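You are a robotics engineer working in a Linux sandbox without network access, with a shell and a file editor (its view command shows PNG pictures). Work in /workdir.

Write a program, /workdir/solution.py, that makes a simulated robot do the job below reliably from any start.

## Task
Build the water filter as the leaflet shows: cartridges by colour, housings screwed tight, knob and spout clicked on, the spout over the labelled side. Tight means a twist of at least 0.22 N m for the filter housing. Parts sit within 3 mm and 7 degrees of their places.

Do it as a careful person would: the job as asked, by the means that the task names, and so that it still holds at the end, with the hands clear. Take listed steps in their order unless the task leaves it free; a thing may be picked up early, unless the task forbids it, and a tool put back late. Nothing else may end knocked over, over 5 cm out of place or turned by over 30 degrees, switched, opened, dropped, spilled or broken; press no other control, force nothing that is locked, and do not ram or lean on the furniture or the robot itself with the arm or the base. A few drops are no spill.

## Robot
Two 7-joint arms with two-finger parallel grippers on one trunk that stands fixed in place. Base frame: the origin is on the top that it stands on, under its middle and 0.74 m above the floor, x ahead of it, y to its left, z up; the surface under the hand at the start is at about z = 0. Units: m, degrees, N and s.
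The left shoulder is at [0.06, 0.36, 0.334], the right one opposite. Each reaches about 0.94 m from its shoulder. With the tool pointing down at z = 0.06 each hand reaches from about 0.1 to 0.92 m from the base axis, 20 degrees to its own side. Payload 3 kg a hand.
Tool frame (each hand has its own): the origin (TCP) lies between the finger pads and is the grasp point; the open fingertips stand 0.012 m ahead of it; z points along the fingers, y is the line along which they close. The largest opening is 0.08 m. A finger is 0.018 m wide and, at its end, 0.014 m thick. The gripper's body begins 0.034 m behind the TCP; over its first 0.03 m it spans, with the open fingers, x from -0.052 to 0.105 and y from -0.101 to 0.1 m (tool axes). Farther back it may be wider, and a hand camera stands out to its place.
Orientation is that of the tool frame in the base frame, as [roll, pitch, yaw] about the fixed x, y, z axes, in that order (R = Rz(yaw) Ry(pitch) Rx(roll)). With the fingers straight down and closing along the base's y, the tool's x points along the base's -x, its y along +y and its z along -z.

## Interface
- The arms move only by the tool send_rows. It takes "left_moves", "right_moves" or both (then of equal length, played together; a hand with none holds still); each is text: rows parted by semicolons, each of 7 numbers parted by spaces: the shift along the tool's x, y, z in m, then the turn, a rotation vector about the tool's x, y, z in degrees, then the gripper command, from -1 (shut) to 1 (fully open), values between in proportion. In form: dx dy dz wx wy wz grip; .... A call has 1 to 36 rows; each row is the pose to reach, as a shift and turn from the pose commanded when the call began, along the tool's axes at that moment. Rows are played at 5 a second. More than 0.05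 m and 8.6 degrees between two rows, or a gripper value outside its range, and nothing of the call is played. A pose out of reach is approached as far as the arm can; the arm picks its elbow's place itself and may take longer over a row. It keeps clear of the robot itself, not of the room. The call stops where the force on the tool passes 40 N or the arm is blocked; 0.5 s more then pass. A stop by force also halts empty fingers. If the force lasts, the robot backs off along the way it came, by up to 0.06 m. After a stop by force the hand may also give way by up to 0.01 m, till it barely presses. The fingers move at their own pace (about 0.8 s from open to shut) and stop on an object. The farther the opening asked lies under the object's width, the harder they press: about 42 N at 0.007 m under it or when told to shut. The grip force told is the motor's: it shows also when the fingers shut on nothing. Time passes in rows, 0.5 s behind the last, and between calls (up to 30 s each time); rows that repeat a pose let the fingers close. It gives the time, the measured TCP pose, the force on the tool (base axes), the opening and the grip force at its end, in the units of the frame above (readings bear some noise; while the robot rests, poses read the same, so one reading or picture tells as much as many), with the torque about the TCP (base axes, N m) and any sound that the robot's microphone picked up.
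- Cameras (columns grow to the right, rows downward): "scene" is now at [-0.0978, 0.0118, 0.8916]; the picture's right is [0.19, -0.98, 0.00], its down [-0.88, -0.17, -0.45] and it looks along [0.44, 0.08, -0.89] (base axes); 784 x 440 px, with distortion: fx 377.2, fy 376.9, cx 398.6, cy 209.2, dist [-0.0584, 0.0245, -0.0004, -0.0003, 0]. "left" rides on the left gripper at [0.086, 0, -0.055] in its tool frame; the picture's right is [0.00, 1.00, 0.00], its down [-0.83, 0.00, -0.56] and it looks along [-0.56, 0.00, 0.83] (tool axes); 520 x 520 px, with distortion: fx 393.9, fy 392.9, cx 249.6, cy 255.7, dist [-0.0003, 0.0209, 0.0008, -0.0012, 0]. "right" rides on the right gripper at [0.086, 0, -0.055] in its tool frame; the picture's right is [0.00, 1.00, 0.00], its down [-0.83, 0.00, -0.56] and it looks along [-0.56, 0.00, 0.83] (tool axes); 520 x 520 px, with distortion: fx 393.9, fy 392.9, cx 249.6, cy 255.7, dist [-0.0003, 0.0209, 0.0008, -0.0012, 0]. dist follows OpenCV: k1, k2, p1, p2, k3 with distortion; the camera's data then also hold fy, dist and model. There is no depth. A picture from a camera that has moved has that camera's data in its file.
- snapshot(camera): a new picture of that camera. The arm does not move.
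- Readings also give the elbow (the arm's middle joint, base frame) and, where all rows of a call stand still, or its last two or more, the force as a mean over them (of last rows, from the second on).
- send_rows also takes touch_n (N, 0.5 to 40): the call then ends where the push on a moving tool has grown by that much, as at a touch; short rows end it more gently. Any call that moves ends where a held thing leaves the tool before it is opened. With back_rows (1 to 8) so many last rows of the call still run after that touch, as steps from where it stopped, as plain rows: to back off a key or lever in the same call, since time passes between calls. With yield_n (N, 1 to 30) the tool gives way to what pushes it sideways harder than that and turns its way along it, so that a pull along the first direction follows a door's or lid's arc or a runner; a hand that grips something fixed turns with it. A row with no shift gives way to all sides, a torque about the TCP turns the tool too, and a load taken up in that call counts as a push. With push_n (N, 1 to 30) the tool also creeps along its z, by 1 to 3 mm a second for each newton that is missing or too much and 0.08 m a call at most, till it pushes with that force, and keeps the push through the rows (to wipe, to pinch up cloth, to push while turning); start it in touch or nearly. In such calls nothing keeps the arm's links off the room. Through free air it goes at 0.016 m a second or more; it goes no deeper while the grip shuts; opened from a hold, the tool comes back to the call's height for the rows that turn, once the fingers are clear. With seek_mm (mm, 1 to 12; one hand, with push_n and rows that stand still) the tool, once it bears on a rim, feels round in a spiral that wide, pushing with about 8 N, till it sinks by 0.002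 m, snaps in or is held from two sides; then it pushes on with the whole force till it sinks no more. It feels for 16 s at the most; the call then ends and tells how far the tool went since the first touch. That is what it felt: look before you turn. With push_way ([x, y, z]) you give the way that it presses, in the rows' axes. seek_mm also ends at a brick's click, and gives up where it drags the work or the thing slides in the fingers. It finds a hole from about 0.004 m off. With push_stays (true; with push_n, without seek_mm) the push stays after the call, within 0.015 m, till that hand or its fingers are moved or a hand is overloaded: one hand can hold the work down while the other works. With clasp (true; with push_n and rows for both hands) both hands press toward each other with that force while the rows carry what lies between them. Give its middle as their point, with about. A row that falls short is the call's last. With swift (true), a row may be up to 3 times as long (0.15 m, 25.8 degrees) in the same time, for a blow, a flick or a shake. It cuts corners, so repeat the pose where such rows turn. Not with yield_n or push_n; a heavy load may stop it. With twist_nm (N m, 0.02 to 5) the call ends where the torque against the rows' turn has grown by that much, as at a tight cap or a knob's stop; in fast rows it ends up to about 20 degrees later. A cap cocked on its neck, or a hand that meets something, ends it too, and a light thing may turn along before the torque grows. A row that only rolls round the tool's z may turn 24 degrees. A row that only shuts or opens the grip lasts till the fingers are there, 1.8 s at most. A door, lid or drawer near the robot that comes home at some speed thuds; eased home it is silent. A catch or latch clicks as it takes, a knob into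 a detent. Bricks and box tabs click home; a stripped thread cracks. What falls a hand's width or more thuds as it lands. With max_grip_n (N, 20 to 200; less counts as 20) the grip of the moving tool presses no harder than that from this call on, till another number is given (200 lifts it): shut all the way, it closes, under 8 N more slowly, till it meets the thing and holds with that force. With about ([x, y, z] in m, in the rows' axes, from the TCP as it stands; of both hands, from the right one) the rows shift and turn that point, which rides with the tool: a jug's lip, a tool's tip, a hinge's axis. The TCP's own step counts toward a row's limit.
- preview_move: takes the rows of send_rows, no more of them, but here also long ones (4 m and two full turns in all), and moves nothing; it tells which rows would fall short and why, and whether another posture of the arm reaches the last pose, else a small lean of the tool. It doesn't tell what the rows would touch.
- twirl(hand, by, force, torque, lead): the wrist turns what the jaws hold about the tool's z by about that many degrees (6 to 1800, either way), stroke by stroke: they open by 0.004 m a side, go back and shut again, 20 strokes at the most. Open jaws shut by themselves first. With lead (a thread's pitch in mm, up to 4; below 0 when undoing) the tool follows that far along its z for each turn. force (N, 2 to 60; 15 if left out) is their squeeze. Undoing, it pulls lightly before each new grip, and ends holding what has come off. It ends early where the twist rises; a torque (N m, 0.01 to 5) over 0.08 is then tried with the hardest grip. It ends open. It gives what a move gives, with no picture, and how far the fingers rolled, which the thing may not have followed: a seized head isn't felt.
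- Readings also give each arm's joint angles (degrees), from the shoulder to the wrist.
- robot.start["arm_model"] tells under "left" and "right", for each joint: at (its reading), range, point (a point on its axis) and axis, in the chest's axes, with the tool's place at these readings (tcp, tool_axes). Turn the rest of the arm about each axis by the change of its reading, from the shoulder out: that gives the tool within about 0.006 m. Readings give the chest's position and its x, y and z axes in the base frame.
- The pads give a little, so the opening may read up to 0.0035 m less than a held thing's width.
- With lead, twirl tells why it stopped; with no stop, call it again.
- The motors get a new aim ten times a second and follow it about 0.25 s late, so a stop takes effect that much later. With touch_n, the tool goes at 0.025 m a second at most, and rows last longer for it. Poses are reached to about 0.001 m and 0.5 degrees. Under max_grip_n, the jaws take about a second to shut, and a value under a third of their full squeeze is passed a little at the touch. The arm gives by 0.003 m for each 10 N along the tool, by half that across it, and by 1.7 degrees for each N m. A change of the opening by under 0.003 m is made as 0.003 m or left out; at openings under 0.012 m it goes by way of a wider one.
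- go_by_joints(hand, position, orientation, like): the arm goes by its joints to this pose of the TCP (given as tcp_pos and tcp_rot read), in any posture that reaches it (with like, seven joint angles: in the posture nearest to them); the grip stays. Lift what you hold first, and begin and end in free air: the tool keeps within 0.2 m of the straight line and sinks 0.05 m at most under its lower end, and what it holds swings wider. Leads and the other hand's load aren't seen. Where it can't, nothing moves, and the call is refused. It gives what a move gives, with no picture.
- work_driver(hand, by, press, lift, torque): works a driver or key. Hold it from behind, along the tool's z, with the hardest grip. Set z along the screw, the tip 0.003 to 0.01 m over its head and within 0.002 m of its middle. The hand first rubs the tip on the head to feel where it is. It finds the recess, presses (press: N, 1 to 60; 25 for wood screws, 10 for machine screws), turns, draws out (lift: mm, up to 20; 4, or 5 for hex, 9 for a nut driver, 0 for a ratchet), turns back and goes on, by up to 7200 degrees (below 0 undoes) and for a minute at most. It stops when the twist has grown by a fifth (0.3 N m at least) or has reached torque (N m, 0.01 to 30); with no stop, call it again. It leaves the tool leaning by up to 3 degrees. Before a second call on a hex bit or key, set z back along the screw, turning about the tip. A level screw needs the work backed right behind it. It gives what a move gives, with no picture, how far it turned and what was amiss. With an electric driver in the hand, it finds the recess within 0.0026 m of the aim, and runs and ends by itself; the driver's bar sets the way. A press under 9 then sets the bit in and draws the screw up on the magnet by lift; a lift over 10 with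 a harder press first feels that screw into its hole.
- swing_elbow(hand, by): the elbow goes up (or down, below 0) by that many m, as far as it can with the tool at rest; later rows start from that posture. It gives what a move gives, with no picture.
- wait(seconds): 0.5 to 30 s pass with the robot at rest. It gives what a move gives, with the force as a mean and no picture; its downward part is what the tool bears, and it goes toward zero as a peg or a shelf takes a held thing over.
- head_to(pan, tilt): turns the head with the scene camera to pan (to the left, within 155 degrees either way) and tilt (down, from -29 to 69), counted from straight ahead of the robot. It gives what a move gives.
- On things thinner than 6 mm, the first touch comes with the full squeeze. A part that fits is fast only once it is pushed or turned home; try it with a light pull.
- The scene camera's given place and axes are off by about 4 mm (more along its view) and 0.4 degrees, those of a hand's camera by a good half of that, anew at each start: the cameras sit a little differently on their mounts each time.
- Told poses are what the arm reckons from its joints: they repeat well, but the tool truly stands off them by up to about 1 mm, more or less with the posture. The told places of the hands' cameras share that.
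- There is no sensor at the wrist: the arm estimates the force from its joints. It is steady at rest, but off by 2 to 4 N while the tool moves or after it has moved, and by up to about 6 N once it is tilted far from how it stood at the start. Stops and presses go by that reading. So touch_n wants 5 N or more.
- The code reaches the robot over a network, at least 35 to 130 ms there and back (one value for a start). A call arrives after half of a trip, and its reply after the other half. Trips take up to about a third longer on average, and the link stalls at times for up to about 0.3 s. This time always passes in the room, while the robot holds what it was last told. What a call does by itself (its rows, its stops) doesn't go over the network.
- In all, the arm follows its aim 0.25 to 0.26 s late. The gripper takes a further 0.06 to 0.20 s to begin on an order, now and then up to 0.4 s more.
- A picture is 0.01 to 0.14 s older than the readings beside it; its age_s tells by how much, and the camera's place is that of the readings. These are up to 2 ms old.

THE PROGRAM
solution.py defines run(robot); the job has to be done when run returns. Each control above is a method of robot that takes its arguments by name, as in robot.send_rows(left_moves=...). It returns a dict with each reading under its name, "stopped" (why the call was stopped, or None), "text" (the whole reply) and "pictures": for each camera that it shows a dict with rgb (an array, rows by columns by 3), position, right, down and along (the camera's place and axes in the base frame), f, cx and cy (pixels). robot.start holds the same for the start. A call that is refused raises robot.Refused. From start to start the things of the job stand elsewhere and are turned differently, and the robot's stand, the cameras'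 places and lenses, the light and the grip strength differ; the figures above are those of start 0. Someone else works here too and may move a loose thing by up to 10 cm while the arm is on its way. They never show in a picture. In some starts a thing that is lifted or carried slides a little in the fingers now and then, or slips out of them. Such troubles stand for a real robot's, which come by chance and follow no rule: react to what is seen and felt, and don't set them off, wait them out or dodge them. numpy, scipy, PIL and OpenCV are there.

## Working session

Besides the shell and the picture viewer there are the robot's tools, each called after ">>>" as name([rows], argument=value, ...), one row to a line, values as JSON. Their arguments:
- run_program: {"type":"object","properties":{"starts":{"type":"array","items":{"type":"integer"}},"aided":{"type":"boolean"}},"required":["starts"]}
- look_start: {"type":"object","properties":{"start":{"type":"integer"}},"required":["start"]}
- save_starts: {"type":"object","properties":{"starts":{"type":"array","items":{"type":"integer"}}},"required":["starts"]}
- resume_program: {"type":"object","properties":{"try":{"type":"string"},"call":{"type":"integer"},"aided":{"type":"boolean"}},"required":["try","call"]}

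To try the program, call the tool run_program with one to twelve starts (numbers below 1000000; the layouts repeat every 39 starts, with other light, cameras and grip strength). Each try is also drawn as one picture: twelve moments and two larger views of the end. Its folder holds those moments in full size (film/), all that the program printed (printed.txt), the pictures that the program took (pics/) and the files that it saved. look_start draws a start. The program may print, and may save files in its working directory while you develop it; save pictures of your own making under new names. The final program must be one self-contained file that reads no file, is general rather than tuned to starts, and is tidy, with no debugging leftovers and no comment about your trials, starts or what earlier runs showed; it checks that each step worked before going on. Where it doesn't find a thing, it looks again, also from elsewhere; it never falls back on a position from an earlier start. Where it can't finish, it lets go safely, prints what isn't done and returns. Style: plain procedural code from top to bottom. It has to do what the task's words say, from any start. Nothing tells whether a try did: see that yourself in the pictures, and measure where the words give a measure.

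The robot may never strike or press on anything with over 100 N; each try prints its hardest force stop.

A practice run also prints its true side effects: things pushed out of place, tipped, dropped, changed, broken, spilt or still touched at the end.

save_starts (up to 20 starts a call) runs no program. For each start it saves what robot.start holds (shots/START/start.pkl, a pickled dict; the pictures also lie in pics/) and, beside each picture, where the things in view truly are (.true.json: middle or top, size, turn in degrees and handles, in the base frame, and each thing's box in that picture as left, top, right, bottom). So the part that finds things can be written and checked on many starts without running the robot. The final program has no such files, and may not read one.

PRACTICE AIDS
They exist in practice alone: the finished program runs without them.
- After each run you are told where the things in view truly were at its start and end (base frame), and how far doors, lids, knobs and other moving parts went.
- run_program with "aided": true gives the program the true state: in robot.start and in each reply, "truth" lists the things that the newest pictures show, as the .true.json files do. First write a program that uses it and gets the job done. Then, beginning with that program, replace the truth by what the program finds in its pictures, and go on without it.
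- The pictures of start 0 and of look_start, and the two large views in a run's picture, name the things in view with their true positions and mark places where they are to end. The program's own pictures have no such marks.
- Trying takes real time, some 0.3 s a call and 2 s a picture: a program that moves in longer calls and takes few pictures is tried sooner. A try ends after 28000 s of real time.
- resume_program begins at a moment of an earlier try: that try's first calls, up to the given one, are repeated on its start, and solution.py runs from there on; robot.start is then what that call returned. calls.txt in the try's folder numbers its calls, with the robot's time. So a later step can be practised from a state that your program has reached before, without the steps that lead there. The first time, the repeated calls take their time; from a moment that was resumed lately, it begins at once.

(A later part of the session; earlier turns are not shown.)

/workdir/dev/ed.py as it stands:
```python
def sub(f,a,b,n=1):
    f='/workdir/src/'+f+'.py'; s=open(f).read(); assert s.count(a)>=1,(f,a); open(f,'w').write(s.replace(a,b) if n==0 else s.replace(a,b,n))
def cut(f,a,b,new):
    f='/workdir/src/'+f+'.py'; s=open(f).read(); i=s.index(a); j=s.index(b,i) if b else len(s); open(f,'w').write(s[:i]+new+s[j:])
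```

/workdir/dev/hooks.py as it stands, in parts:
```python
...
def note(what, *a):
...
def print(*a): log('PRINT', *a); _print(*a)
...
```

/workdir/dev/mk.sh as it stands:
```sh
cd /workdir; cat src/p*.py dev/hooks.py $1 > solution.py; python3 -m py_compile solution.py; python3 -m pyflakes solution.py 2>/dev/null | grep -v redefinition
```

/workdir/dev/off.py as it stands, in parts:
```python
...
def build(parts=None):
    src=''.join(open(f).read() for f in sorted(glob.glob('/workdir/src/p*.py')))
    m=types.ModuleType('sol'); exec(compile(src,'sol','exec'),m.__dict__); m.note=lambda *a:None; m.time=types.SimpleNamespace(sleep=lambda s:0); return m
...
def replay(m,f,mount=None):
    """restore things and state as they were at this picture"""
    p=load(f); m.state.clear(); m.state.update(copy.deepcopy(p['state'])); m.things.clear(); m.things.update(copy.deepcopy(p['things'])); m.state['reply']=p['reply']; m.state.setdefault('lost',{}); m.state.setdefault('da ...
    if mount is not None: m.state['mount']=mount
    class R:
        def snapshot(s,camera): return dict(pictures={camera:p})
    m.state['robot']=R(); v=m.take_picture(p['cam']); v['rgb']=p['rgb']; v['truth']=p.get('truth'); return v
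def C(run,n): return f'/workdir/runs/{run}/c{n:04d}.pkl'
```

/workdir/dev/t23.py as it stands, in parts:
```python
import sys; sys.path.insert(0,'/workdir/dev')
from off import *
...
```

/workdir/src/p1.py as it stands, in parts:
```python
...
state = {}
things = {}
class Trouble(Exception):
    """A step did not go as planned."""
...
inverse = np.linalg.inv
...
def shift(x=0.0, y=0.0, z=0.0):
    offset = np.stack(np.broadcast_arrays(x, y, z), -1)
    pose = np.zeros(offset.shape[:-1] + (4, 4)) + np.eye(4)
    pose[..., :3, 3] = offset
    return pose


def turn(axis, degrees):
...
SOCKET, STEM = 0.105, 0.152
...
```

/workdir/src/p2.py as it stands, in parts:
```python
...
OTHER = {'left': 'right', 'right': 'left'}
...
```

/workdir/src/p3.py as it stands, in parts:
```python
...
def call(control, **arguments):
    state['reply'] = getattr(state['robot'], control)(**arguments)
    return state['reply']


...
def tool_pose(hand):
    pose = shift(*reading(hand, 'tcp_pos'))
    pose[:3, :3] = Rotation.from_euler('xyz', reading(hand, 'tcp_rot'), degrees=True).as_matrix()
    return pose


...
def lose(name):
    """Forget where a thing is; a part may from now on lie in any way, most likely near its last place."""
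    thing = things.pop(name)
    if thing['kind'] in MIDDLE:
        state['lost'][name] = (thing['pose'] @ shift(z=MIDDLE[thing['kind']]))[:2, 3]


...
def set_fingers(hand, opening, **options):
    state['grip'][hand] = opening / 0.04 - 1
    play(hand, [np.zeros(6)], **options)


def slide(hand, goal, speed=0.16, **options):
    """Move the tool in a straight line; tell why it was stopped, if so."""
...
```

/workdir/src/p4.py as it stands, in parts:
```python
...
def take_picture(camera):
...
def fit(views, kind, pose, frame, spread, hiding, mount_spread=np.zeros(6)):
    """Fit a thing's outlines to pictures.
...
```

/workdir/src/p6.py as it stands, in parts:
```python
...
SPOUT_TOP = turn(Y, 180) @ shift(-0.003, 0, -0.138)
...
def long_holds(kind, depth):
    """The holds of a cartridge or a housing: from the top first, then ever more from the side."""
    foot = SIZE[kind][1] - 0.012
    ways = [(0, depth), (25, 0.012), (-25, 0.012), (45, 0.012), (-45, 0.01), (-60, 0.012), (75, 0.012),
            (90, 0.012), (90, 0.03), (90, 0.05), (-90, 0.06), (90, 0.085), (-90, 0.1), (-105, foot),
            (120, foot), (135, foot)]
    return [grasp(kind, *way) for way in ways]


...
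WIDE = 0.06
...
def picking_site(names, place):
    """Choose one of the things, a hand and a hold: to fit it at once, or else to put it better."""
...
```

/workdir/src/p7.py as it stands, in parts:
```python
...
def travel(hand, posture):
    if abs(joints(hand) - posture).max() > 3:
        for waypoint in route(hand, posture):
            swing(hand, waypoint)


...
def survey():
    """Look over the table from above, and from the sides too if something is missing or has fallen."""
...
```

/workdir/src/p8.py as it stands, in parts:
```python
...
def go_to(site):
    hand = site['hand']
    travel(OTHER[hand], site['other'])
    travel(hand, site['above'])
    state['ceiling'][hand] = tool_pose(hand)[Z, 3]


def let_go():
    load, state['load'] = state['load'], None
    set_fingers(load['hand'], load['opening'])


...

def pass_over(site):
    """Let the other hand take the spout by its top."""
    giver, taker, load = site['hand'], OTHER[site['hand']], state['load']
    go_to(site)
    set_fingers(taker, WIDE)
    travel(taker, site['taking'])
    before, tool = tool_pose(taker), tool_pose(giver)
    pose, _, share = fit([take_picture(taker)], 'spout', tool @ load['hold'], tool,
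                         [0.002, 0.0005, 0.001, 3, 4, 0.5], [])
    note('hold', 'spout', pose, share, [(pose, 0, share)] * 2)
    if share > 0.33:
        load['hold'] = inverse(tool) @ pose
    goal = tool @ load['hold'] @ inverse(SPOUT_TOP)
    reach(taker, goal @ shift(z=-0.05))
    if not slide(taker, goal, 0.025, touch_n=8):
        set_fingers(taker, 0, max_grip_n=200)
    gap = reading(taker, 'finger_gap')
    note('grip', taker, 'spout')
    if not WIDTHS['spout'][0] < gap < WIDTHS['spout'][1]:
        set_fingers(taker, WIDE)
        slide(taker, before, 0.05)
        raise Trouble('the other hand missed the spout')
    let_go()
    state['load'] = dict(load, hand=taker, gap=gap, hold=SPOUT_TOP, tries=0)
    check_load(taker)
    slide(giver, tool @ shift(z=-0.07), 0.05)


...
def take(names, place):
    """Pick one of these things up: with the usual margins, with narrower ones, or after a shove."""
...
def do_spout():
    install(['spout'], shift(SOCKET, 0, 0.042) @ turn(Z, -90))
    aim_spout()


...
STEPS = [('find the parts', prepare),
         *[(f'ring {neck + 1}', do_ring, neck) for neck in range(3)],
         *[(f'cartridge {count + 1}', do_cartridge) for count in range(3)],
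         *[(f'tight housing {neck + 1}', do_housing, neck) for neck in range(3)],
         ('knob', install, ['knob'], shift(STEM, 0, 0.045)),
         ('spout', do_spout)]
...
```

```bash
cd /workdir; for s in 7 9 11; do echo == $s; grep "SITE\|PRINT Tr\| grip \| hold \|touch \|seek \|push \|survey\|>>\|OFF\|over \|fitted" runs/038_start$s/log.txt | cut -c1-170; done
```

```text
== 7
37 t70 SITE left spout cost 0.47 lean 0 h0   [ 0.3595 -0.0506  0.0125] [ 60.  -5.  -5. 121.  -2.  66. -38.] 0.0 0.0
45 t84 grip left spout z 0.1502 F [-2.7, -3.1, 3.2] M [0.41, -0.16, 0.09] gap 0.0092 38.1
50 t90    >> send_rows ['heard: thud']
66 t114 survey [] [('spout', [0.365, -0.06, 0.021], 95)]
66 t114 OFF 0
67 t143 SITE right spout cost 0.61 lean 120 h42   [ 0.3649 -0.0605  0.021 ] [ 50. -11.  -1. 146. -32.  55. -47.] 0.0 0.0
70 t150 SITE right spout cost 0.53 lean 120 h42   [ 0.367  -0.0634  0.0225] [ 39. -12.   8. 147. -27.  52. -53.] 0.0 0.0
79 t162 grip right spout z 0.0313 F [-1.3, 0.3, 0.6] M [0.08, 0.0, 0.19] gap 0.0158 37.9
80 t164 SITE pass right cost 0.51 [ 35. -36.  -3. 164.  97.  54.  54.] [  28.  -48.    2.  148.   45.   63. -166.]
84 t174 hold spout 0.15 0.15 err[2.9 -19.0 41.1] yaw 177.0/-109.0 tilt 43.4/88 change [-2.2  0.2  0.7 -3.4  1.8  0.1]
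87 t179 grip left spout z 0.4343 F [-2.9, -4.0, 4.3] M [0.71, -0.1, 0.57] gap 0.0 29.5
89 t183 PRINT Trouble: the other hand missed the spout
90 t183    >> go_by_joints ['heard: thud', 'stopped (right hand): the held thing left the tool; the commanded pose is now the measured one']
90 t185 PRINT Trouble: the spout left the fingers
106 t210 survey [] [('spout', [0.382, -0.22, 0.01], 92)]
107 t240 SITE left spout cost 1.29 lean -90 h12   [ 0.3823 -0.2201  0.0104] [  66.   12.   -1.  120.   -1.   46. -150.] 0.0 0.0
118 t258 grip left spout z 0.0150 F [-1.4, -0.9, 3.2] M [0.18, 0.03, 0.26] gap 0.0086 38.1
119 t258    >> send_rows ['stopped in row 5 (left hand): the held thing left the tool; the commanded pose is now the measured one']
119 t259 PRINT Trouble: the spout left the fingers
136 t286 survey [] [('spout', [0.385, -0.228, 0.01], 92)]
137 t314 SITE right spout cost 1.40 lean -60 h48   [ 0.3847 -0.2276  0.0104] [ 79. -36. -35. 164. -60.  65. -52.] 0.0 0.0
146 t328 grip right spout z 0.0163 F [-1.3, -2.1, 2.1] M [0.32, 0.0, 0.18] gap 0.0088 38.0
147 t330 SITE right spout cost 1.45 lean -60 h48   [ 0.4434 -0.3634  0.009 ] [ -7.   2.  -6. 130.  16.  75.  24.] 0.0 0.0
152 t338    >> send_rows ["stopped in row 6 (right hand): the force on the tool changed by as much as was asked; the commanded pose now lies on the row's line, as far alo
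171 t366 survey [] [('spout', [0.443, -0.36, 0.01], 92)]
172 t387 SITE right spout cost 0.87 lean -90 h4   [ 0.443  -0.36    0.0104] [ -3. -15.  -0. 151.   2.  46.  42.] 0.0 0.0
181 t399 grip right spout z 0.0163 F [0.6, -0.6, 0.7] M [0.19, 0.14, -0.08] gap 0.0168 38.0
182 t402 SITE pass right cost 1.25 [ 44. -37.  -2. 159.  55.  39. -86.] [  28.  -48.    2.  148.   45.   63. -166.]
186 t411 hold spout 0.53 0.53 err[-0.1 -1.2 -2.1] yaw 178.8/-90.0 tilt 44.9/45 change [ 0.3  0.  -0.1  1.5 -0.1 -0.1]
189 t417 grip left spout z 0.4339 F [-2.9, -1.5, 2.3] M [0.48, -0.04, 0.57] gap 0.0095 38.0
191 t420 SITE left spout cost 0.33 lean 0 h0   [ 0.1834 -0.0521  0.042 ] [  79.  -22.   -5.  138.   -2.   63. -117.] 0.0 0.0
194 t425 hold spout 0.65 0.35 err[0.7 1.5 -3.0] yaw 167.7/-101.0 tilt 0.7/0 change [-0.  -0.2  0.   0.5  0.3  0. ]
197 t429 hold spout 0.58 0.30 err[0.6 0.7 -3.7] yaw 168.2/-101.0 tilt 0.3/1 change [ 0.   0.1  0.  -0.2 -0.1 -0. ]
199 t432 over spout true offset [-2.4 -0.9 35.5] tilt 1 yaw -101.0
201 t434    >> send_rows ["stopped in row 7 (left hand): the force on the tool changed by as much as was asked; the commanded pose now lies on the row's line, as far alon
201 t436 touch left -4.5 z 0.1775 F [-1.7, -0.1, 3.2] M [0.05, -0.16, 0.27] gap 0.0095 37.8
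202 t436    >> send_rows ['heard: snap']
202 t438 push left 22.0 z 0.1760 F [-4.4, 4.1, 22.6] M [0.2, -0.08, 0.24] gap 0.0095 37.9
206 t443 fitted spout true offset [-0.4 -0.9 -0.5] tilt 0 yaw -101.0
207 t444 SITE right spout cost 0.84 lean 0 h0   [ 0.1854 -0.0523  0.042 ] [ 72. -41.  -3. 153.  -2.  68. -98.] 0.0 0.0
== 9
33 t78 SITE right spout cost 0.73 lean 0 h0   [ 0.4579 -0.0212  0.0125] [ 140.   25. -109.  123.   29.   68.  109.] 0.0 0.0
42 t95 grip right spout z 0.1509 F [-0.9, -1.1, 2.9] M [0.19, -0.04, 0.14] gap 0.0094 33.2
47 t101    >> send_rows ['heard: thud']
64 t130 survey [] [('spout', [0.441, -0.025, 0.023], 96)]
64 t130 OFF 0
65 t154 SITE right spout cost 0.58 lean 120 h41   [ 0.4413 -0.0247  0.0233] [ 42.   3.   2. 130. -29.  57. -60.] 0.0 0.0
74 t169 grip right spout z 0.0298 F [-0.2, 0.8, 1.8] M [0.07, 0.08, -0.07] gap 0.0169 32.9
75 t172 SITE pass right cost 3.25 [ 35. -36.  -3. 164.  97.  54.  54.] [ 29. -47.   1. 148.  45.  62.  14.]
79 t180 hold spout 0.55 0.55 err[-1.8 -2.9 -6.0] yaw 93.1/91.0 tilt 45.5/46 change [-4.1 -0.   0.2  4.  -0.5 -0.2]
82 t186 grip left spout z 0.4295 F [0.1, 2.1, -0.5] M [-0.05, -0.02, 0.07] gap 0.0094 33.3
84 t190 SITE left spout cost 0.22 lean 0 h0   [ 0.4561 -0.0208  0.0125] [ 44.  -0.  -0. 115.  -0.  65.  14.] 0.0 0.0
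87 t197 hold spout 0.59 0.33 err[-0.5 1.8 -5.1] yaw -29.7/58.0 tilt 1.3/2 change [ 0.1 -0.1  0.   0.1 -1.2 -0. ]
90 t202    >> send_rows ["stopped in row 7 (left hand): the force on the tool changed by as much as was asked; the commanded pose now lies on the row's line, as far along
90 t204 touch left 10.7 z 0.1612 F [1.2, 2.3, 1.4] M [-0.23, 0.06, 0.03] gap 0.0094 33.1
91 t204    >> send_rows ['the left tool went since the first touch: [0.0027, -0.0007, -0.0015]']
91 t221 seek left 0.0 z 0.1596 F [-0.4, -0.1, 6.6] M [-0.19, 0.13, 0.22] gap 0.0094 33.4
92 t221    >> send_rows ["stopped in row 3 (left hand): the force on the tool changed by as much as was asked; the commanded pose now lies on the row's line, as far along
92 t223 touch left 9.2 z 0.1597 F [2.6, 2.5, 0.6] M [-0.25, 0.08, 0.07] gap 0.0094 33.2
93 t223    >> send_rows ['the left tool went since the first touch: [-0.0048, 0.0022, -0.0009]']
93 t240 seek left 0.0 z 0.1586 F [3.0, 0.4, 8.2] M [-0.25, 0.14, -0.04] gap 0.0094 33.3
94 t240    >> send_rows ["stopped in row 3 (left hand): the force on the tool changed by as much as was asked; the commanded pose now lies on the row's line, as far along
94 t241 touch left 8.2 z 0.1587 F [3.1, 0.2, 2.1] M [-0.05, 0.18, -0.03] gap 0.0094 33.3
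94 t241 PRINT Trouble: the spout does not go into its seat
100 t248 SITE left spout cost 0.28 lean 1    [ 0.455  -0.021   0.0125] [ 45.   0.  -1. 115.  -1.  66. -30.] 0.0 0.0
103 t256 hold spout 0.53 0.38 err[-3.5 -0.7 -7.8] yaw -74.7/21.0 tilt 0.9/4 change [-0.   0.3  0.  -0.5  0.3 -0. ]
106 t261    >> send_rows ["stopped in row 7 (left hand): the force on the tool changed by as much as was asked; the commanded pose now lies on the row's line, as far alon
106 t264 touch left 8.1 z 0.1586 F [1.5, 0.3, 0.5] M [0.1, 0.12, 0.13] gap 0.0094 33.2
107 t264    >> send_rows ['the left tool went since the first touch: [-0.0023, 0.0018, -0.0008]']
107 t281 seek left 0.0 z 0.1577 F [2.1, -1.6, 7.1] M [-0.05, -0.08, 0.0] gap 0.0097 32.4
108 t281    >> send_rows ["stopped in row 3 (left hand): the force on the tool changed by as much as was asked; the commanded pose now lies on the row's line, as far alon
108 t282 touch left 7.4 z 0.1579 F [-0.1, -0.1, 2.5] M [-0.09, 0.14, 0.1] gap 0.0097 32.9
109 t282    >> send_rows ['the left tool went since the first touch: [0.0055, -0.0011, -0.0016]']
109 t299 seek left 0.0 z 0.1561 F [-0.1, 2.6, 7.9] M [-0.04, 0.48, -0.06] gap 0.0097 32.8
110 t299    >> send_rows ["stopped in row 4 (left hand): the force on the tool changed by as much as was asked; the commanded pose now lies on the row's line, as far alon
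110 t301 touch left 5.4 z 0.1559 F [1.3, 0.8, 2.4] M [-0.1, 0.08, -0.01] gap 0.0097 32.8
110 t301 PRINT Trouble: the spout does not go into its seat
116 t308 SITE left spout cost 0.75 lean 0    [0.62 0.5  0.  ] [-15.   5.   1. 109.   0.  67. -14.] 0.0 0.0
119 t315 hold spout 0.48 0.29 err[1.0 -6.8 -9.8] yaw -0.0/102.0 tilt 0.3/6 change [ 0.   0.   0.  -0.2 -0.  -0. ]
127 t330 SITE left spout cost 0.52 lean 0 h0   [0.62 0.5  0.  ] [-14.   5.  -0. 110.   0.  66. -14.] 0.0 0.0
129 t332 PRINT Trouble: the spout is not where it was
144 t356 survey [] [('spout', [0.61, 0.491, 0.01], 92)]
145 t387 SITE left spout cost 0.73 lean -115 h84 aside[-24.7 24.7 0.0]  [0.6097 0.491  0.0104] [  4.   9. -17. 129.  32.  26. -57.] 0.0 0.0
155 t404 grip left spout z 0.0182 F [1.5, -0.5, 2.0] M [0.02, 0.2, -0.1] gap 0.0169 33.0
157 t408 SITE pass left cost 0.85 [  -3.  -44.   31.  164.  101.   74. -118.] [ 29. -47.   1. 148.  45.  62.  14.]
162 t416 hold spout 0.44 0.44 err[-1.6 -0.9 1.3] yaw -91.7/91.0 tilt 45.3/46 change [-2.6  0.1 -1.4  3.6  0.2 -0.4]
165 t422 grip right spout z 0.4355 F [-0.7, -1.6, 1.3] M [-0.22, -0.22, 0.17] gap 0.0094 33.0
167 t425 SITE right spout cost 0.73 lean 0 h0   [0.1756 0.1624 0.042 ] [ 68.  -3.   9. 119.   0.  64.  48.] 0.0 0.0
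170 t431 hold spout 0.55 0.40 err[-1.2 -2.2 -0.4] yaw 29.2/123.0 tilt 0.6/1 change [ 0.   0.5  0.  -0.7 -0.1  0. ]
173 t436 hold spout 0.53 0.24 err[-0.7 -1.4 0.7] yaw 29.0/123.0 tilt 0.2/1 change [-0.   0.   0.  -0.1  0.2 -0. ]
175 t438 over spout true offset [1.8 3.1 31.5] tilt 1 yaw 123.0
177 t440    >> send_rows ["stopped in row 6 (right hand): the force on the tool changed by as much as was asked; the commanded pose now lies on the row's line, as far alo
177 t442 touch right -1.5 z 0.1805 F [-0.4, 0.5, 2.5] M [0.0, -0.13, 0.04] gap 0.0094 32.9
178 t442    >> send_rows ['heard: snap']
178 t444 push right 22.0 z 0.1791 F [-2.2, -8.6, 22.7] M [0.01, -0.12, 0.02] gap 0.0094 33.3
182 t450 fitted spout true offset [-1.2 2.1 -0.5] tilt 0 yaw 122.0
183 t451 SITE right spout cost 0.79 lean 0 h0   [0.1775 0.1626 0.042 ] [ 68.  -3.   9. 118.   0.  64.  48.] 0.0 0.0
== 11
33 t70 SITE left spout cost 0.54 lean 0 h0   [ 0.3601 -0.1344  0.0125] [ 58.   8.   2. 105.  -2.  70. -47.] 0.0 0.0
41 t83 grip left spout z 0.1505 F [0.1, 0.2, 1.3] M [0.03, 0.12, 0.21] gap 0.0095 34.2
46 t89    >> send_rows ['heard: thud']
62 t114 survey [] [('spout', [0.339, -0.177, 0.01], 92), ('housing 3', [0.32, -0.283, 0.029], 90)]
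62 t114 OFF 8
62 t114 PRINT Trouble: no hand can take the part
67 t149 PRINT Trouble: no hand can take the part
70 t149 PRINT Trouble: no hand can take the part
73 t149 PRINT Trouble: no hand can take the part
76 t149 PRINT Trouble: no hand can take the part
79 t149 PRINT Trouble: no hand can take the part
82 t149 PRINT Trouble: no hand can take the part
```

```bash
cd /workdir && python3 - <<'E'
import sys; sys.path.insert(0,'dev')
from ed import *
cut('p8','def pass_over','    goal = tool @ load[\'hold\'] @ inverse(SPOUT_TOP)','''def sight_spout(camera, spread):
    """See with the free hand's camera how the spout sits in the other; tell whether it was made out."""
    load, tool = state['load'], tool_pose(OTHER[camera])
    pose, _, share = fit([take_picture(camera)], 'spout', tool @ load['hold'], tool, spread, [])
    note('hold', 'spout', pose, share, [(pose, 0, share)] * 2)
    if share > 0.3:
        load['hold'] = inverse(tool) @ pose
    return share > 0.3


def pass_over(site):
    """Let the other hand take the spout by its top."""
    giver, taker, load = site['hand'], OTHER[site['hand']], state['load']
    go_to(site)
    set_fingers(taker, WIDE)
    travel(taker, site['taking'])
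    if not sight_spout(taker, [0.002, 0.0005, 0.001, 3, 4, 0.5]):
        raise Trouble('the spout has turned in the fingers')
    before, tool = tool_pose(taker), tool_pose(giver)
''')
sub('p8',"""    slide(giver, tool @ shift(z=-0.07), 0.05)
""","""    slide(giver, tool @ shift(z=-0.08), 0.05)
    sight_spout(giver, [0.003, 0.001, 0.003, 0, 3, 0])
""")
E
cat > dev/t22.py <<'E'
import sys,time; sys.path.insert(0,'/workdir/dev')
from off import *
m=build(); v=replay(m,C('038_start11',sorted(int(f[-8:-4]) for f in glob.glob('/workdir/runs/038_start11/c*.pkl') if int(f[-8:-4])>63)[0]))
for n in [n for n in m.things if 'housing' in n or 'cartridge' in n or 'ring' in n or n=='knob']: del m.things[n]
s=m.picking_site(['spout'],m.shift(m.SOCKET,0,.042)@m.turn(2,-90)); print(s['cost'])
E
OMP_NUM_THREADS=1 python3 dev/t22.py
cat > dev/x7.py <<'E'

# ---- probe: spout dropped at random
R4 = {}
def seed(): return R4.setdefault('R', np.random.default_rng(int(state['robot'].start['pictures']['scene']['f'] * 1e4)))
def once(key):
    if key in R4: return False
    R4[key] = 1; return True
SP = shift(SOCKET, 0, 0.042) @ turn(Z, -90)
def t_spout():
    if once('spout'):
        take(['spout'], SP); h = state['load']['hand']
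        slide(h, shift(*seed().normal(0, 0.015, 2) - [0.02, 0], -0.1 * seed().random()) @ tool_pose(h)); let_go(); call('wait', seconds=1); lose('spout'); survey()
    do_spout()
STEPS[1:] = [('spout', t_spout)]
E
sh dev/mk.sh dev/x7.py
```

```text
0.8923298931629218
```

>>> run_program(starts=[9,4,12,16], aided=true)

```text
start 9: the program ran to its end; ended at 307 s after 135 calls; force stops 0; side effects: none; picture: runs/039_start9/film.png
truly, at the start (base frame, m): filter base middle [0.228, 0.069, 0.032], turned 119.0 degrees; sealing ring middle [0.446, 0.213, 0.023], turned -90.0 degrees; sediment cartridge middle [0.369, 0.341, 0.056], turned -161.0 degrees; sealing ring middle [0.447, 0.126, 0.023], turned -90.0 degrees; carbon cartridge middle [0.398, 0.518, 0.056], turned 6.0 degrees; sealing ring middle [0.447, 0.039, 0.023], turned -90.0 degrees; mineral cartridge middle [0.3, 0.342, 0.056], turned 158.0 degrees; filter housing middle [0.265, -0.179, 0.028], turned 38.0 degrees; filter housing middle [0.265, -0.297, 0.028], turned 77.0 degrees; filter housing middle [0.474, -0.268, 0.028], turned 67.0 degrees; valve knob middle [0.475, 0.294, 0.01], turned 148.0 degrees; filter spout middle [0.457, -0.059, 0.095], turned 0.0 degrees; filter leaflet middle [0.645, 0.066, 0.133], turned -86.0 degrees; ribbed parts board middle [0.447, 0.103, 0.016], turned -90.0 degrees
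truly, at the end (base frame, m): filter base middle [0.228, 0.069, 0.032], turned 119.0 degrees; sealing ring middle [0.446, 0.214, 0.023], turned -90.0 degrees; sediment cartridge middle [0.369, 0.341, 0.056], turned -161.0 degrees; sealing ring middle [0.447, 0.127, 0.023], turned -90.0 degrees; carbon cartridge middle [0.398, 0.518, 0.056], turned 6.0 degrees; sealing ring middle [0.448, 0.04, 0.023], turned -90.0 degrees; mineral cartridge middle [0.3, 0.342, 0.056], turned 158.0 degrees; filter housing middle [0.265, -0.179, 0.028], turned 38.0 degrees; filter housing middle [0.265, -0.297, 0.028], turned 77.0 degrees; filter housing middle [0.474, -0.268, 0.028], turned 67.0 degrees; valve knob middle [0.475, 0.294, 0.01], turned 148.0 degrees; filter spout middle [0.206, 0.177, 0.124], turned 119.0 degrees; lid middle [0.69, -0.69, 0.283], turned -90.0 degrees
The filter is built.
calls 135 time 307.0 cpu 78

start 4: the program ran to its end; ended at 242 s after 84 calls; force stops 0; side effects: none; picture: runs/039_start4/film.png
truly, at the start (base frame, m): filter base middle [0.297, -0.097, 0.032], turned 95.0 degrees; sealing ring middle [0.475, 0.078, 0.023], turned -99.0 degrees; sediment cartridge middle [0.202, 0.229, 0.056], turned -81.0 degrees; sealing ring middle [0.461, -0.007, 0.023], turned -99.0 degrees; carbon cartridge middle [0.238, 0.37, 0.056], turned 96.0 degrees; sealing ring middle [0.447, -0.093, 0.023], turned -99.0 degrees; mineral cartridge middle [0.259, 0.19, 0.056], turned -87.0 degrees; filter housing middle [0.274, -0.319, 0.028], turned 106.0 degrees; filter housing middle [0.415, -0.467, 0.028], turned 150.0 degrees; filter housing middle [0.517, -0.296, 0.028], turned 103.0 degrees; valve knob middle [0.509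, 0.159, 0.01], turned -27.0 degrees; filter spout middle [0.441, -0.192, 0.095], turned -9.0 degrees; filter leaflet middle [0.647, 0.009, 0.133], turned -88.0 degrees; ribbed parts board middle [0.457, -0.03, 0.016], turned -99.0 degrees
truly, at the end (base frame, m): filter base middle [0.297, -0.097, 0.032], turned 95.0 degrees; sealing ring middle [0.475, 0.079, 0.023], turned -99.0 degrees; sediment cartridge middle [0.202, 0.229, 0.056], turned -81.0 degrees; sealing ring middle [0.461, -0.007, 0.023], turned -99.0 degrees; carbon cartridge middle [0.238, 0.37, 0.056], turned 96.0 degrees; sealing ring middle [0.447, -0.093, 0.023], turned -99.0 degrees; mineral cartridge middle [0.259, 0.19, 0.056], turned -87.0 degrees; filter housing middle [0.273, -0.318, 0.028], turned 106.0 degrees; filter housing middle [0.415, -0.467, 0.028], turned 150.0 degrees; filter housing middle [0.517, -0.296, 0.028], turned 103.0 degrees; valve knob middle [0.509, 0.159, 0.01], turned -27.0 degrees; filter spout middle [0.387, -0.228, 0.018], turned -19.0 degrees
Trouble: no hand can take the part
Trouble: no hand can take the part
Trouble: no hand can take the part
Trouble: no hand can take the part
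Trouble: no hand can take the part
Trouble: no hand can take the part
Trouble: no hand can take the part
Not done: spout
calls 84 time 241.5 cpu 128

start 12: the program ran to its end; ended at 78 s after 36 calls; force stops 0; side effects: none; picture: runs/039_start12/film.png
truly, at the start (base frame, m): filter base middle [0.285, -0.037, 0.032], turned -90.0 degrees; sealing ring middle [0.411, 0.068, 0.023], turned -88.0 degrees; sediment cartridge middle [0.22, 0.259, 0.056], turned -175.0 degrees; sealing ring middle [0.414, -0.019, 0.023], turned -88.0 degrees; carbon cartridge middle [0.378, 0.304, 0.056], turned 134.0 degrees; sealing ring middle [0.417, -0.106, 0.023], turned -88.0 degrees; mineral cartridge middle [0.169, 0.184, 0.056], turned 100.0 degrees; filter housing middle [0.352, -0.338, 0.028], turned 177.0 degrees; filter housing middle [0.293, -0.487, 0.028], turned 154.0 degrees; filter housing middle [0.569, -0.336, 0.028], turned 60.0 degrees; valve knob middle [0.329, 0.214, 0.01], turned -84.0 degrees; filter spout middle [0.431, -0.203, 0.095], turned 2.0 degrees; filter leaflet middle [0.625, 0.079, 0.133], turned -81.0 degrees; ribbed parts board middle [0.415, -0.042, 0.016], turned -88.0 degrees
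truly, at the end (base frame, m): filter base middle [0.285, -0.037, 0.032], turned -90.0 degrees; sealing ring middle [0.411, 0.068, 0.023], turned -88.0 degrees; sediment cartridge middle [0.22, 0.259, 0.056], turned -175.0 degrees; sealing ring middle [0.414, -0.019, 0.023], turned -88.0 degrees; carbon cartridge middle [0.378, 0.304, 0.056], turned 134.0 degrees; sealing ring middle [0.417, -0.106, 0.023], turned -88.0 degrees; mineral cartridge middle [0.169, 0.184, 0.056], turned 100.0 degrees; filter housing middle [0.352, -0.338, 0.028], turned 177.0 degrees; filter housing middle [0.293, -0.487, 0.028], turned 154.0 degrees; filter housing middle [0.569, -0.336, 0.028], turned 60.0 degrees; valve knob middle [0.329, 0.214, 0.01], turned -84.0 degrees; filter spout middle [0.431, -0.203, 0.095], turned 2.0 degrees; ribbed parts board middle [0.415, -0.042, 0.016], turned -88.0 degrees; filter leaflet middle [0.625, 0.079, 0.133], turned -81.0 degrees
~~^^^^^^^^^^^^^^^
  File "solution.py", line 2048, in persist
    step(*arguments)
    ~~~~^^^^^^^^^^^^
  File "solution.py", line 2214, in t_spout
    take(['spout'], SP); h = state['load']['hand']
                             ~~~~~~~~~~~~~^^^^^^^^
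TypeError: 'NoneType' object is not subscriptable

calls 36 time 77.6 cpu 16

start 16: the program ran to its end; ended at 74 s after 36 calls; force stops 0; side effects: none; picture: runs/039_start16/film.png
truly, at the start (base frame, m): filter base middle [0.263, 0.021, 0.032], turned -84.0 degrees; sealing ring middle [0.457, 0.117, 0.023], turned -90.0 degrees; sediment cartridge middle [0.418, 0.233, 0.056], turned -115.0 degrees; sealing ring middle [0.457, 0.03, 0.023], turned -90.0 degrees; carbon cartridge middle [0.274, 0.439, 0.056], turned -62.0 degrees; sealing ring middle [0.456, -0.057, 0.023], turned -90.0 degrees; mineral cartridge middle [0.295, 0.247, 0.056], turned -77.0 degrees; filter housing middle [0.364, -0.252, 0.028], turned -93.0 degrees; filter housing middle [0.255, -0.284, 0.028], turned -36.0 degrees; filter housing middle [0.471, -0.313, 0.028], turned 45.0 degrees; valve knob middle [0.585, 0.272, 0.01], turned 45.0 degrees; filter spout middle [0.466, -0.155, 0.095], turned 0.0 degrees; filter leaflet middle [0.658, -0.064, 0.133], turned -88.0 degrees; ribbed parts board middle [0.457, 0.007, 0.016], turned -90.0 degrees
truly, at the end (base frame, m): filter base middle [0.263, 0.021, 0.032], turned -84.0 degrees; sealing ring middle [0.457, 0.117, 0.023], turned -90.0 degrees; sediment cartridge middle [0.418, 0.233, 0.056], turned -115.0 degrees; sealing ring middle [0.457, 0.03, 0.023], turned -90.0 degrees; carbon cartridge middle [0.274, 0.439, 0.056], turned -62.0 degrees; sealing ring middle [0.456, -0.057, 0.023], turned -90.0 degrees; mineral cartridge middle [0.295, 0.247, 0.056], turned -77.0 degrees; filter housing middle [0.364, -0.252, 0.028], turned -93.0 degrees; filter housing middle [0.255, -0.284, 0.028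], turned -36.0 degrees; filter housing middle [0.471, -0.313, 0.028], turned 45.0 degrees; valve knob middle [0.585, 0.272, 0.01], turned 45.0 degrees; filter spout middle [0.466, -0.155, 0.095], turned 0.0 degrees; filter leaflet middle [0.658, -0.064, 0.133], turned -88.0 degrees; ribbed parts board middle [0.457, 0.007, 0.016], turned -90.0 degrees
~~^^^^^^^^^^^^^^^
  File "solution.py", line 2048, in persist
    step(*arguments)
    ~~~~^^^^^^^^^^^^
  File "solution.py", line 2214, in t_spout
    take(['spout'], SP); h = state['load']['hand']
                             ~~~~~~~~~~~~~^^^^^^^^
TypeError: 'NoneType' object is not subscriptable

calls 36 time 74.0 cpu 14
```

```bash
cd /workdir; for s in 9 4 12 16; do echo == $s; grep "SITE\|PRINT Tr\| grip \| hold \|touch \|seek \|survey\|thud\|left the\|over \|fitted" runs/039_start$s/log.txt | cut -c1-130; done
```

```text
== 9
33 t74 SITE right spout cost 0.75 lean 0 h0   [ 0.458  -0.0217  0.0125] [ 138.   28. -108.  122.   31.   69.  108.] 0.0 0.0
42 t91 grip right spout z 0.1510 F [-1.6, -0.2, 0.4] M [0.14, -0.12, 0.25] gap 0.0094 33.2
47 t98    >> send_rows ['heard: thud']
64 t126 survey [] [('spout', [0.437, -0.021, 0.032], 100), ('housing 3', [0.215, -0.216, 0.028], 90)]
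65 t157 SITE right spout cost 0.44 lean 120 h45   [ 0.4368 -0.0212  0.0318] [ 38.   0.   3. 132. -25.  53. -65.] 0.0 0.0
74 t172 grip right spout z 0.0302 F [-0.5, -0.6, 3.0] M [0.24, 0.16, -0.01] gap 0.0086 32.9
75 t175 SITE pass right cost 3.25 [ 24. -36.  10. 161. 101.  58.  58.] [ 29. -47.   1. 148.  45.  62.  14.]
79 t184 hold spout 0.49 0.49 err[0.8 -2.4 -0.4] yaw 0.3/89.0 tilt 44.9/42 change [-2.5 -0.   0.2  0.3 -0.1  0. ]
82 t190 grip left spout z 0.4307 F [1.4, 3.9, 1.3] M [0.04, -0.13, -0.23] gap 0.0094 32.6
85 t193 hold spout 0.46 0.46 err[0.6 -0.1 -0.4] yaw 0.5/92.0 tilt 44.9/44 change [ 0.5  0.9 -0.7  0.  -0.5 -0. ]
85 t193 SITE left spout cost 0.22 lean 0    [ 0.456  -0.0219  0.0125] [ 43.   0.   1. 115.  -0.  65. -30.] 0.0 0.0
88 t200 hold spout 0.54 0.25 err[-0.8 0.2 -1.9] yaw -74.8/16.0 tilt 2.4/1 change [-0.2  0.1  0.  -0.1  2.5 -0. ]
91 t207 touch left 17.5 z 0.1673 F [1.3, 1.4, 2.2] M [0.06, 0.06, 0.2] gap 0.0094 32.7
92 t224 seek left 0.0 z 0.1664 F [1.5, -1.2, 8.3] M [-0.23, 0.08, 0.06] gap 0.0094 33.1
93 t226 touch left 15.8 z 0.1656 F [2.5, 2.1, 1.3] M [0.07, 0.22, 0.07] gap 0.0094 32.7
94 t244 seek left 0.0 z 0.1478 F [-3.3, 3.0, 7.6] M [-0.13, 0.46, -0.07] gap 0.0097 32.6
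95 t246 touch left -2.1 z 0.1477 F [0.0, -0.4, 1.5] M [-0.09, 0.43, -0.01] gap 0.0094 32.5
100 t251 SITE right spout cost 0.59 lean 0 h0   [ 0.456  -0.0219  0.0125] [ 38.  -7.   1. 124.   3.  62. 112.] 0.0 0.0
104 t260 SITE right spout cost 0.51 lean 0 h0   [ 0.4579 -0.0176  0.0125] [ 47.  -6.  -7. 123.   2.  62. 110.] 0.0 0.0
111 t270 grip right spout z 0.1503 F [0.1, 1.7, 0.8] M [-0.07, 0.19, 0.18] gap 0.0094 33.4
114 t275 SITE right spout cost 0.27 lean 0 h0   [0.1755 0.1625 0.042 ] [ 67.  -3.  10. 119.   1.  64.  48.] 0.0 0.0
117 t280 hold spout 0.72 0.24 err[-1.6 -0.6 -1.3] yaw 29.1/119.0 tilt 0.9/1 change [ 0.1  0.3  0.  -0.5 -0.7  0. ]
120 t284 hold spout 0.70 0.24 err[-1.7 -0.2 -0.6] yaw 28.6/119.0 tilt 0.3/1 change [-0.  -0.   0.   0.1  0.  -0. ]
122 t287 over spout true offset [1.6 2.1 33.5] tilt 1 yaw 119.0
124 t291 touch right -3.7 z 0.1783 F [-0.6, 0.6, 2.5] M [-0.1, 0.05, 0.04] gap 0.0094 33.7
129 t298 fitted spout true offset [-0.4 0.1 -0.5] tilt 0 yaw 119.0
130 t299 SITE right spout cost 0.23 lean 0 h0   [0.1773 0.1627 0.042 ] [ 69.  -3.   8. 118.   0.  64.  48.] 0.0 0.0
== 4
33 t76 SITE left spout cost 0.51 lean 0 h0   [ 0.4473 -0.1493  0.0125] [ 52.  18.   3.  91.  -3.  73. -44.] 0.0 0.0
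41 t89 grip left spout z 0.1508 F [-0.9, -0.5, -0.2] M [0.12, -0.12, -0.11] gap 0.0094 33.5
46 t96    >> send_rows ['heard: thud']
62 t123 survey [] [('spout', [0.446, -0.109, 0.03], 92)]
62 t123 PRINT Trouble: no hand can take the part
67 t159 PRINT Trouble: no hand can take the part
70 t159 PRINT Trouble: no hand can take the part
73 t159 PRINT Trouble: no hand can take the part
76 t159 PRINT Trouble: no hand can take the part
79 t159 PRINT Trouble: no hand can take the part
82 t159 PRINT Trouble: no hand can take the part
== 12
33 t73 SITE left spout cost 0.56 lean 0 h0   [ 0.4304 -0.17    0.0125] [ 59.  19.  -4.  90.   0.  72. -34.] 0.0 0.0
== 16
33 t70 SITE left spout cost 0.54 lean 0 h0   [ 0.4682 -0.1221  0.0125] [ 54.  17.  -4.  93.  -0.  73. -34.] 0.0 0.0
```

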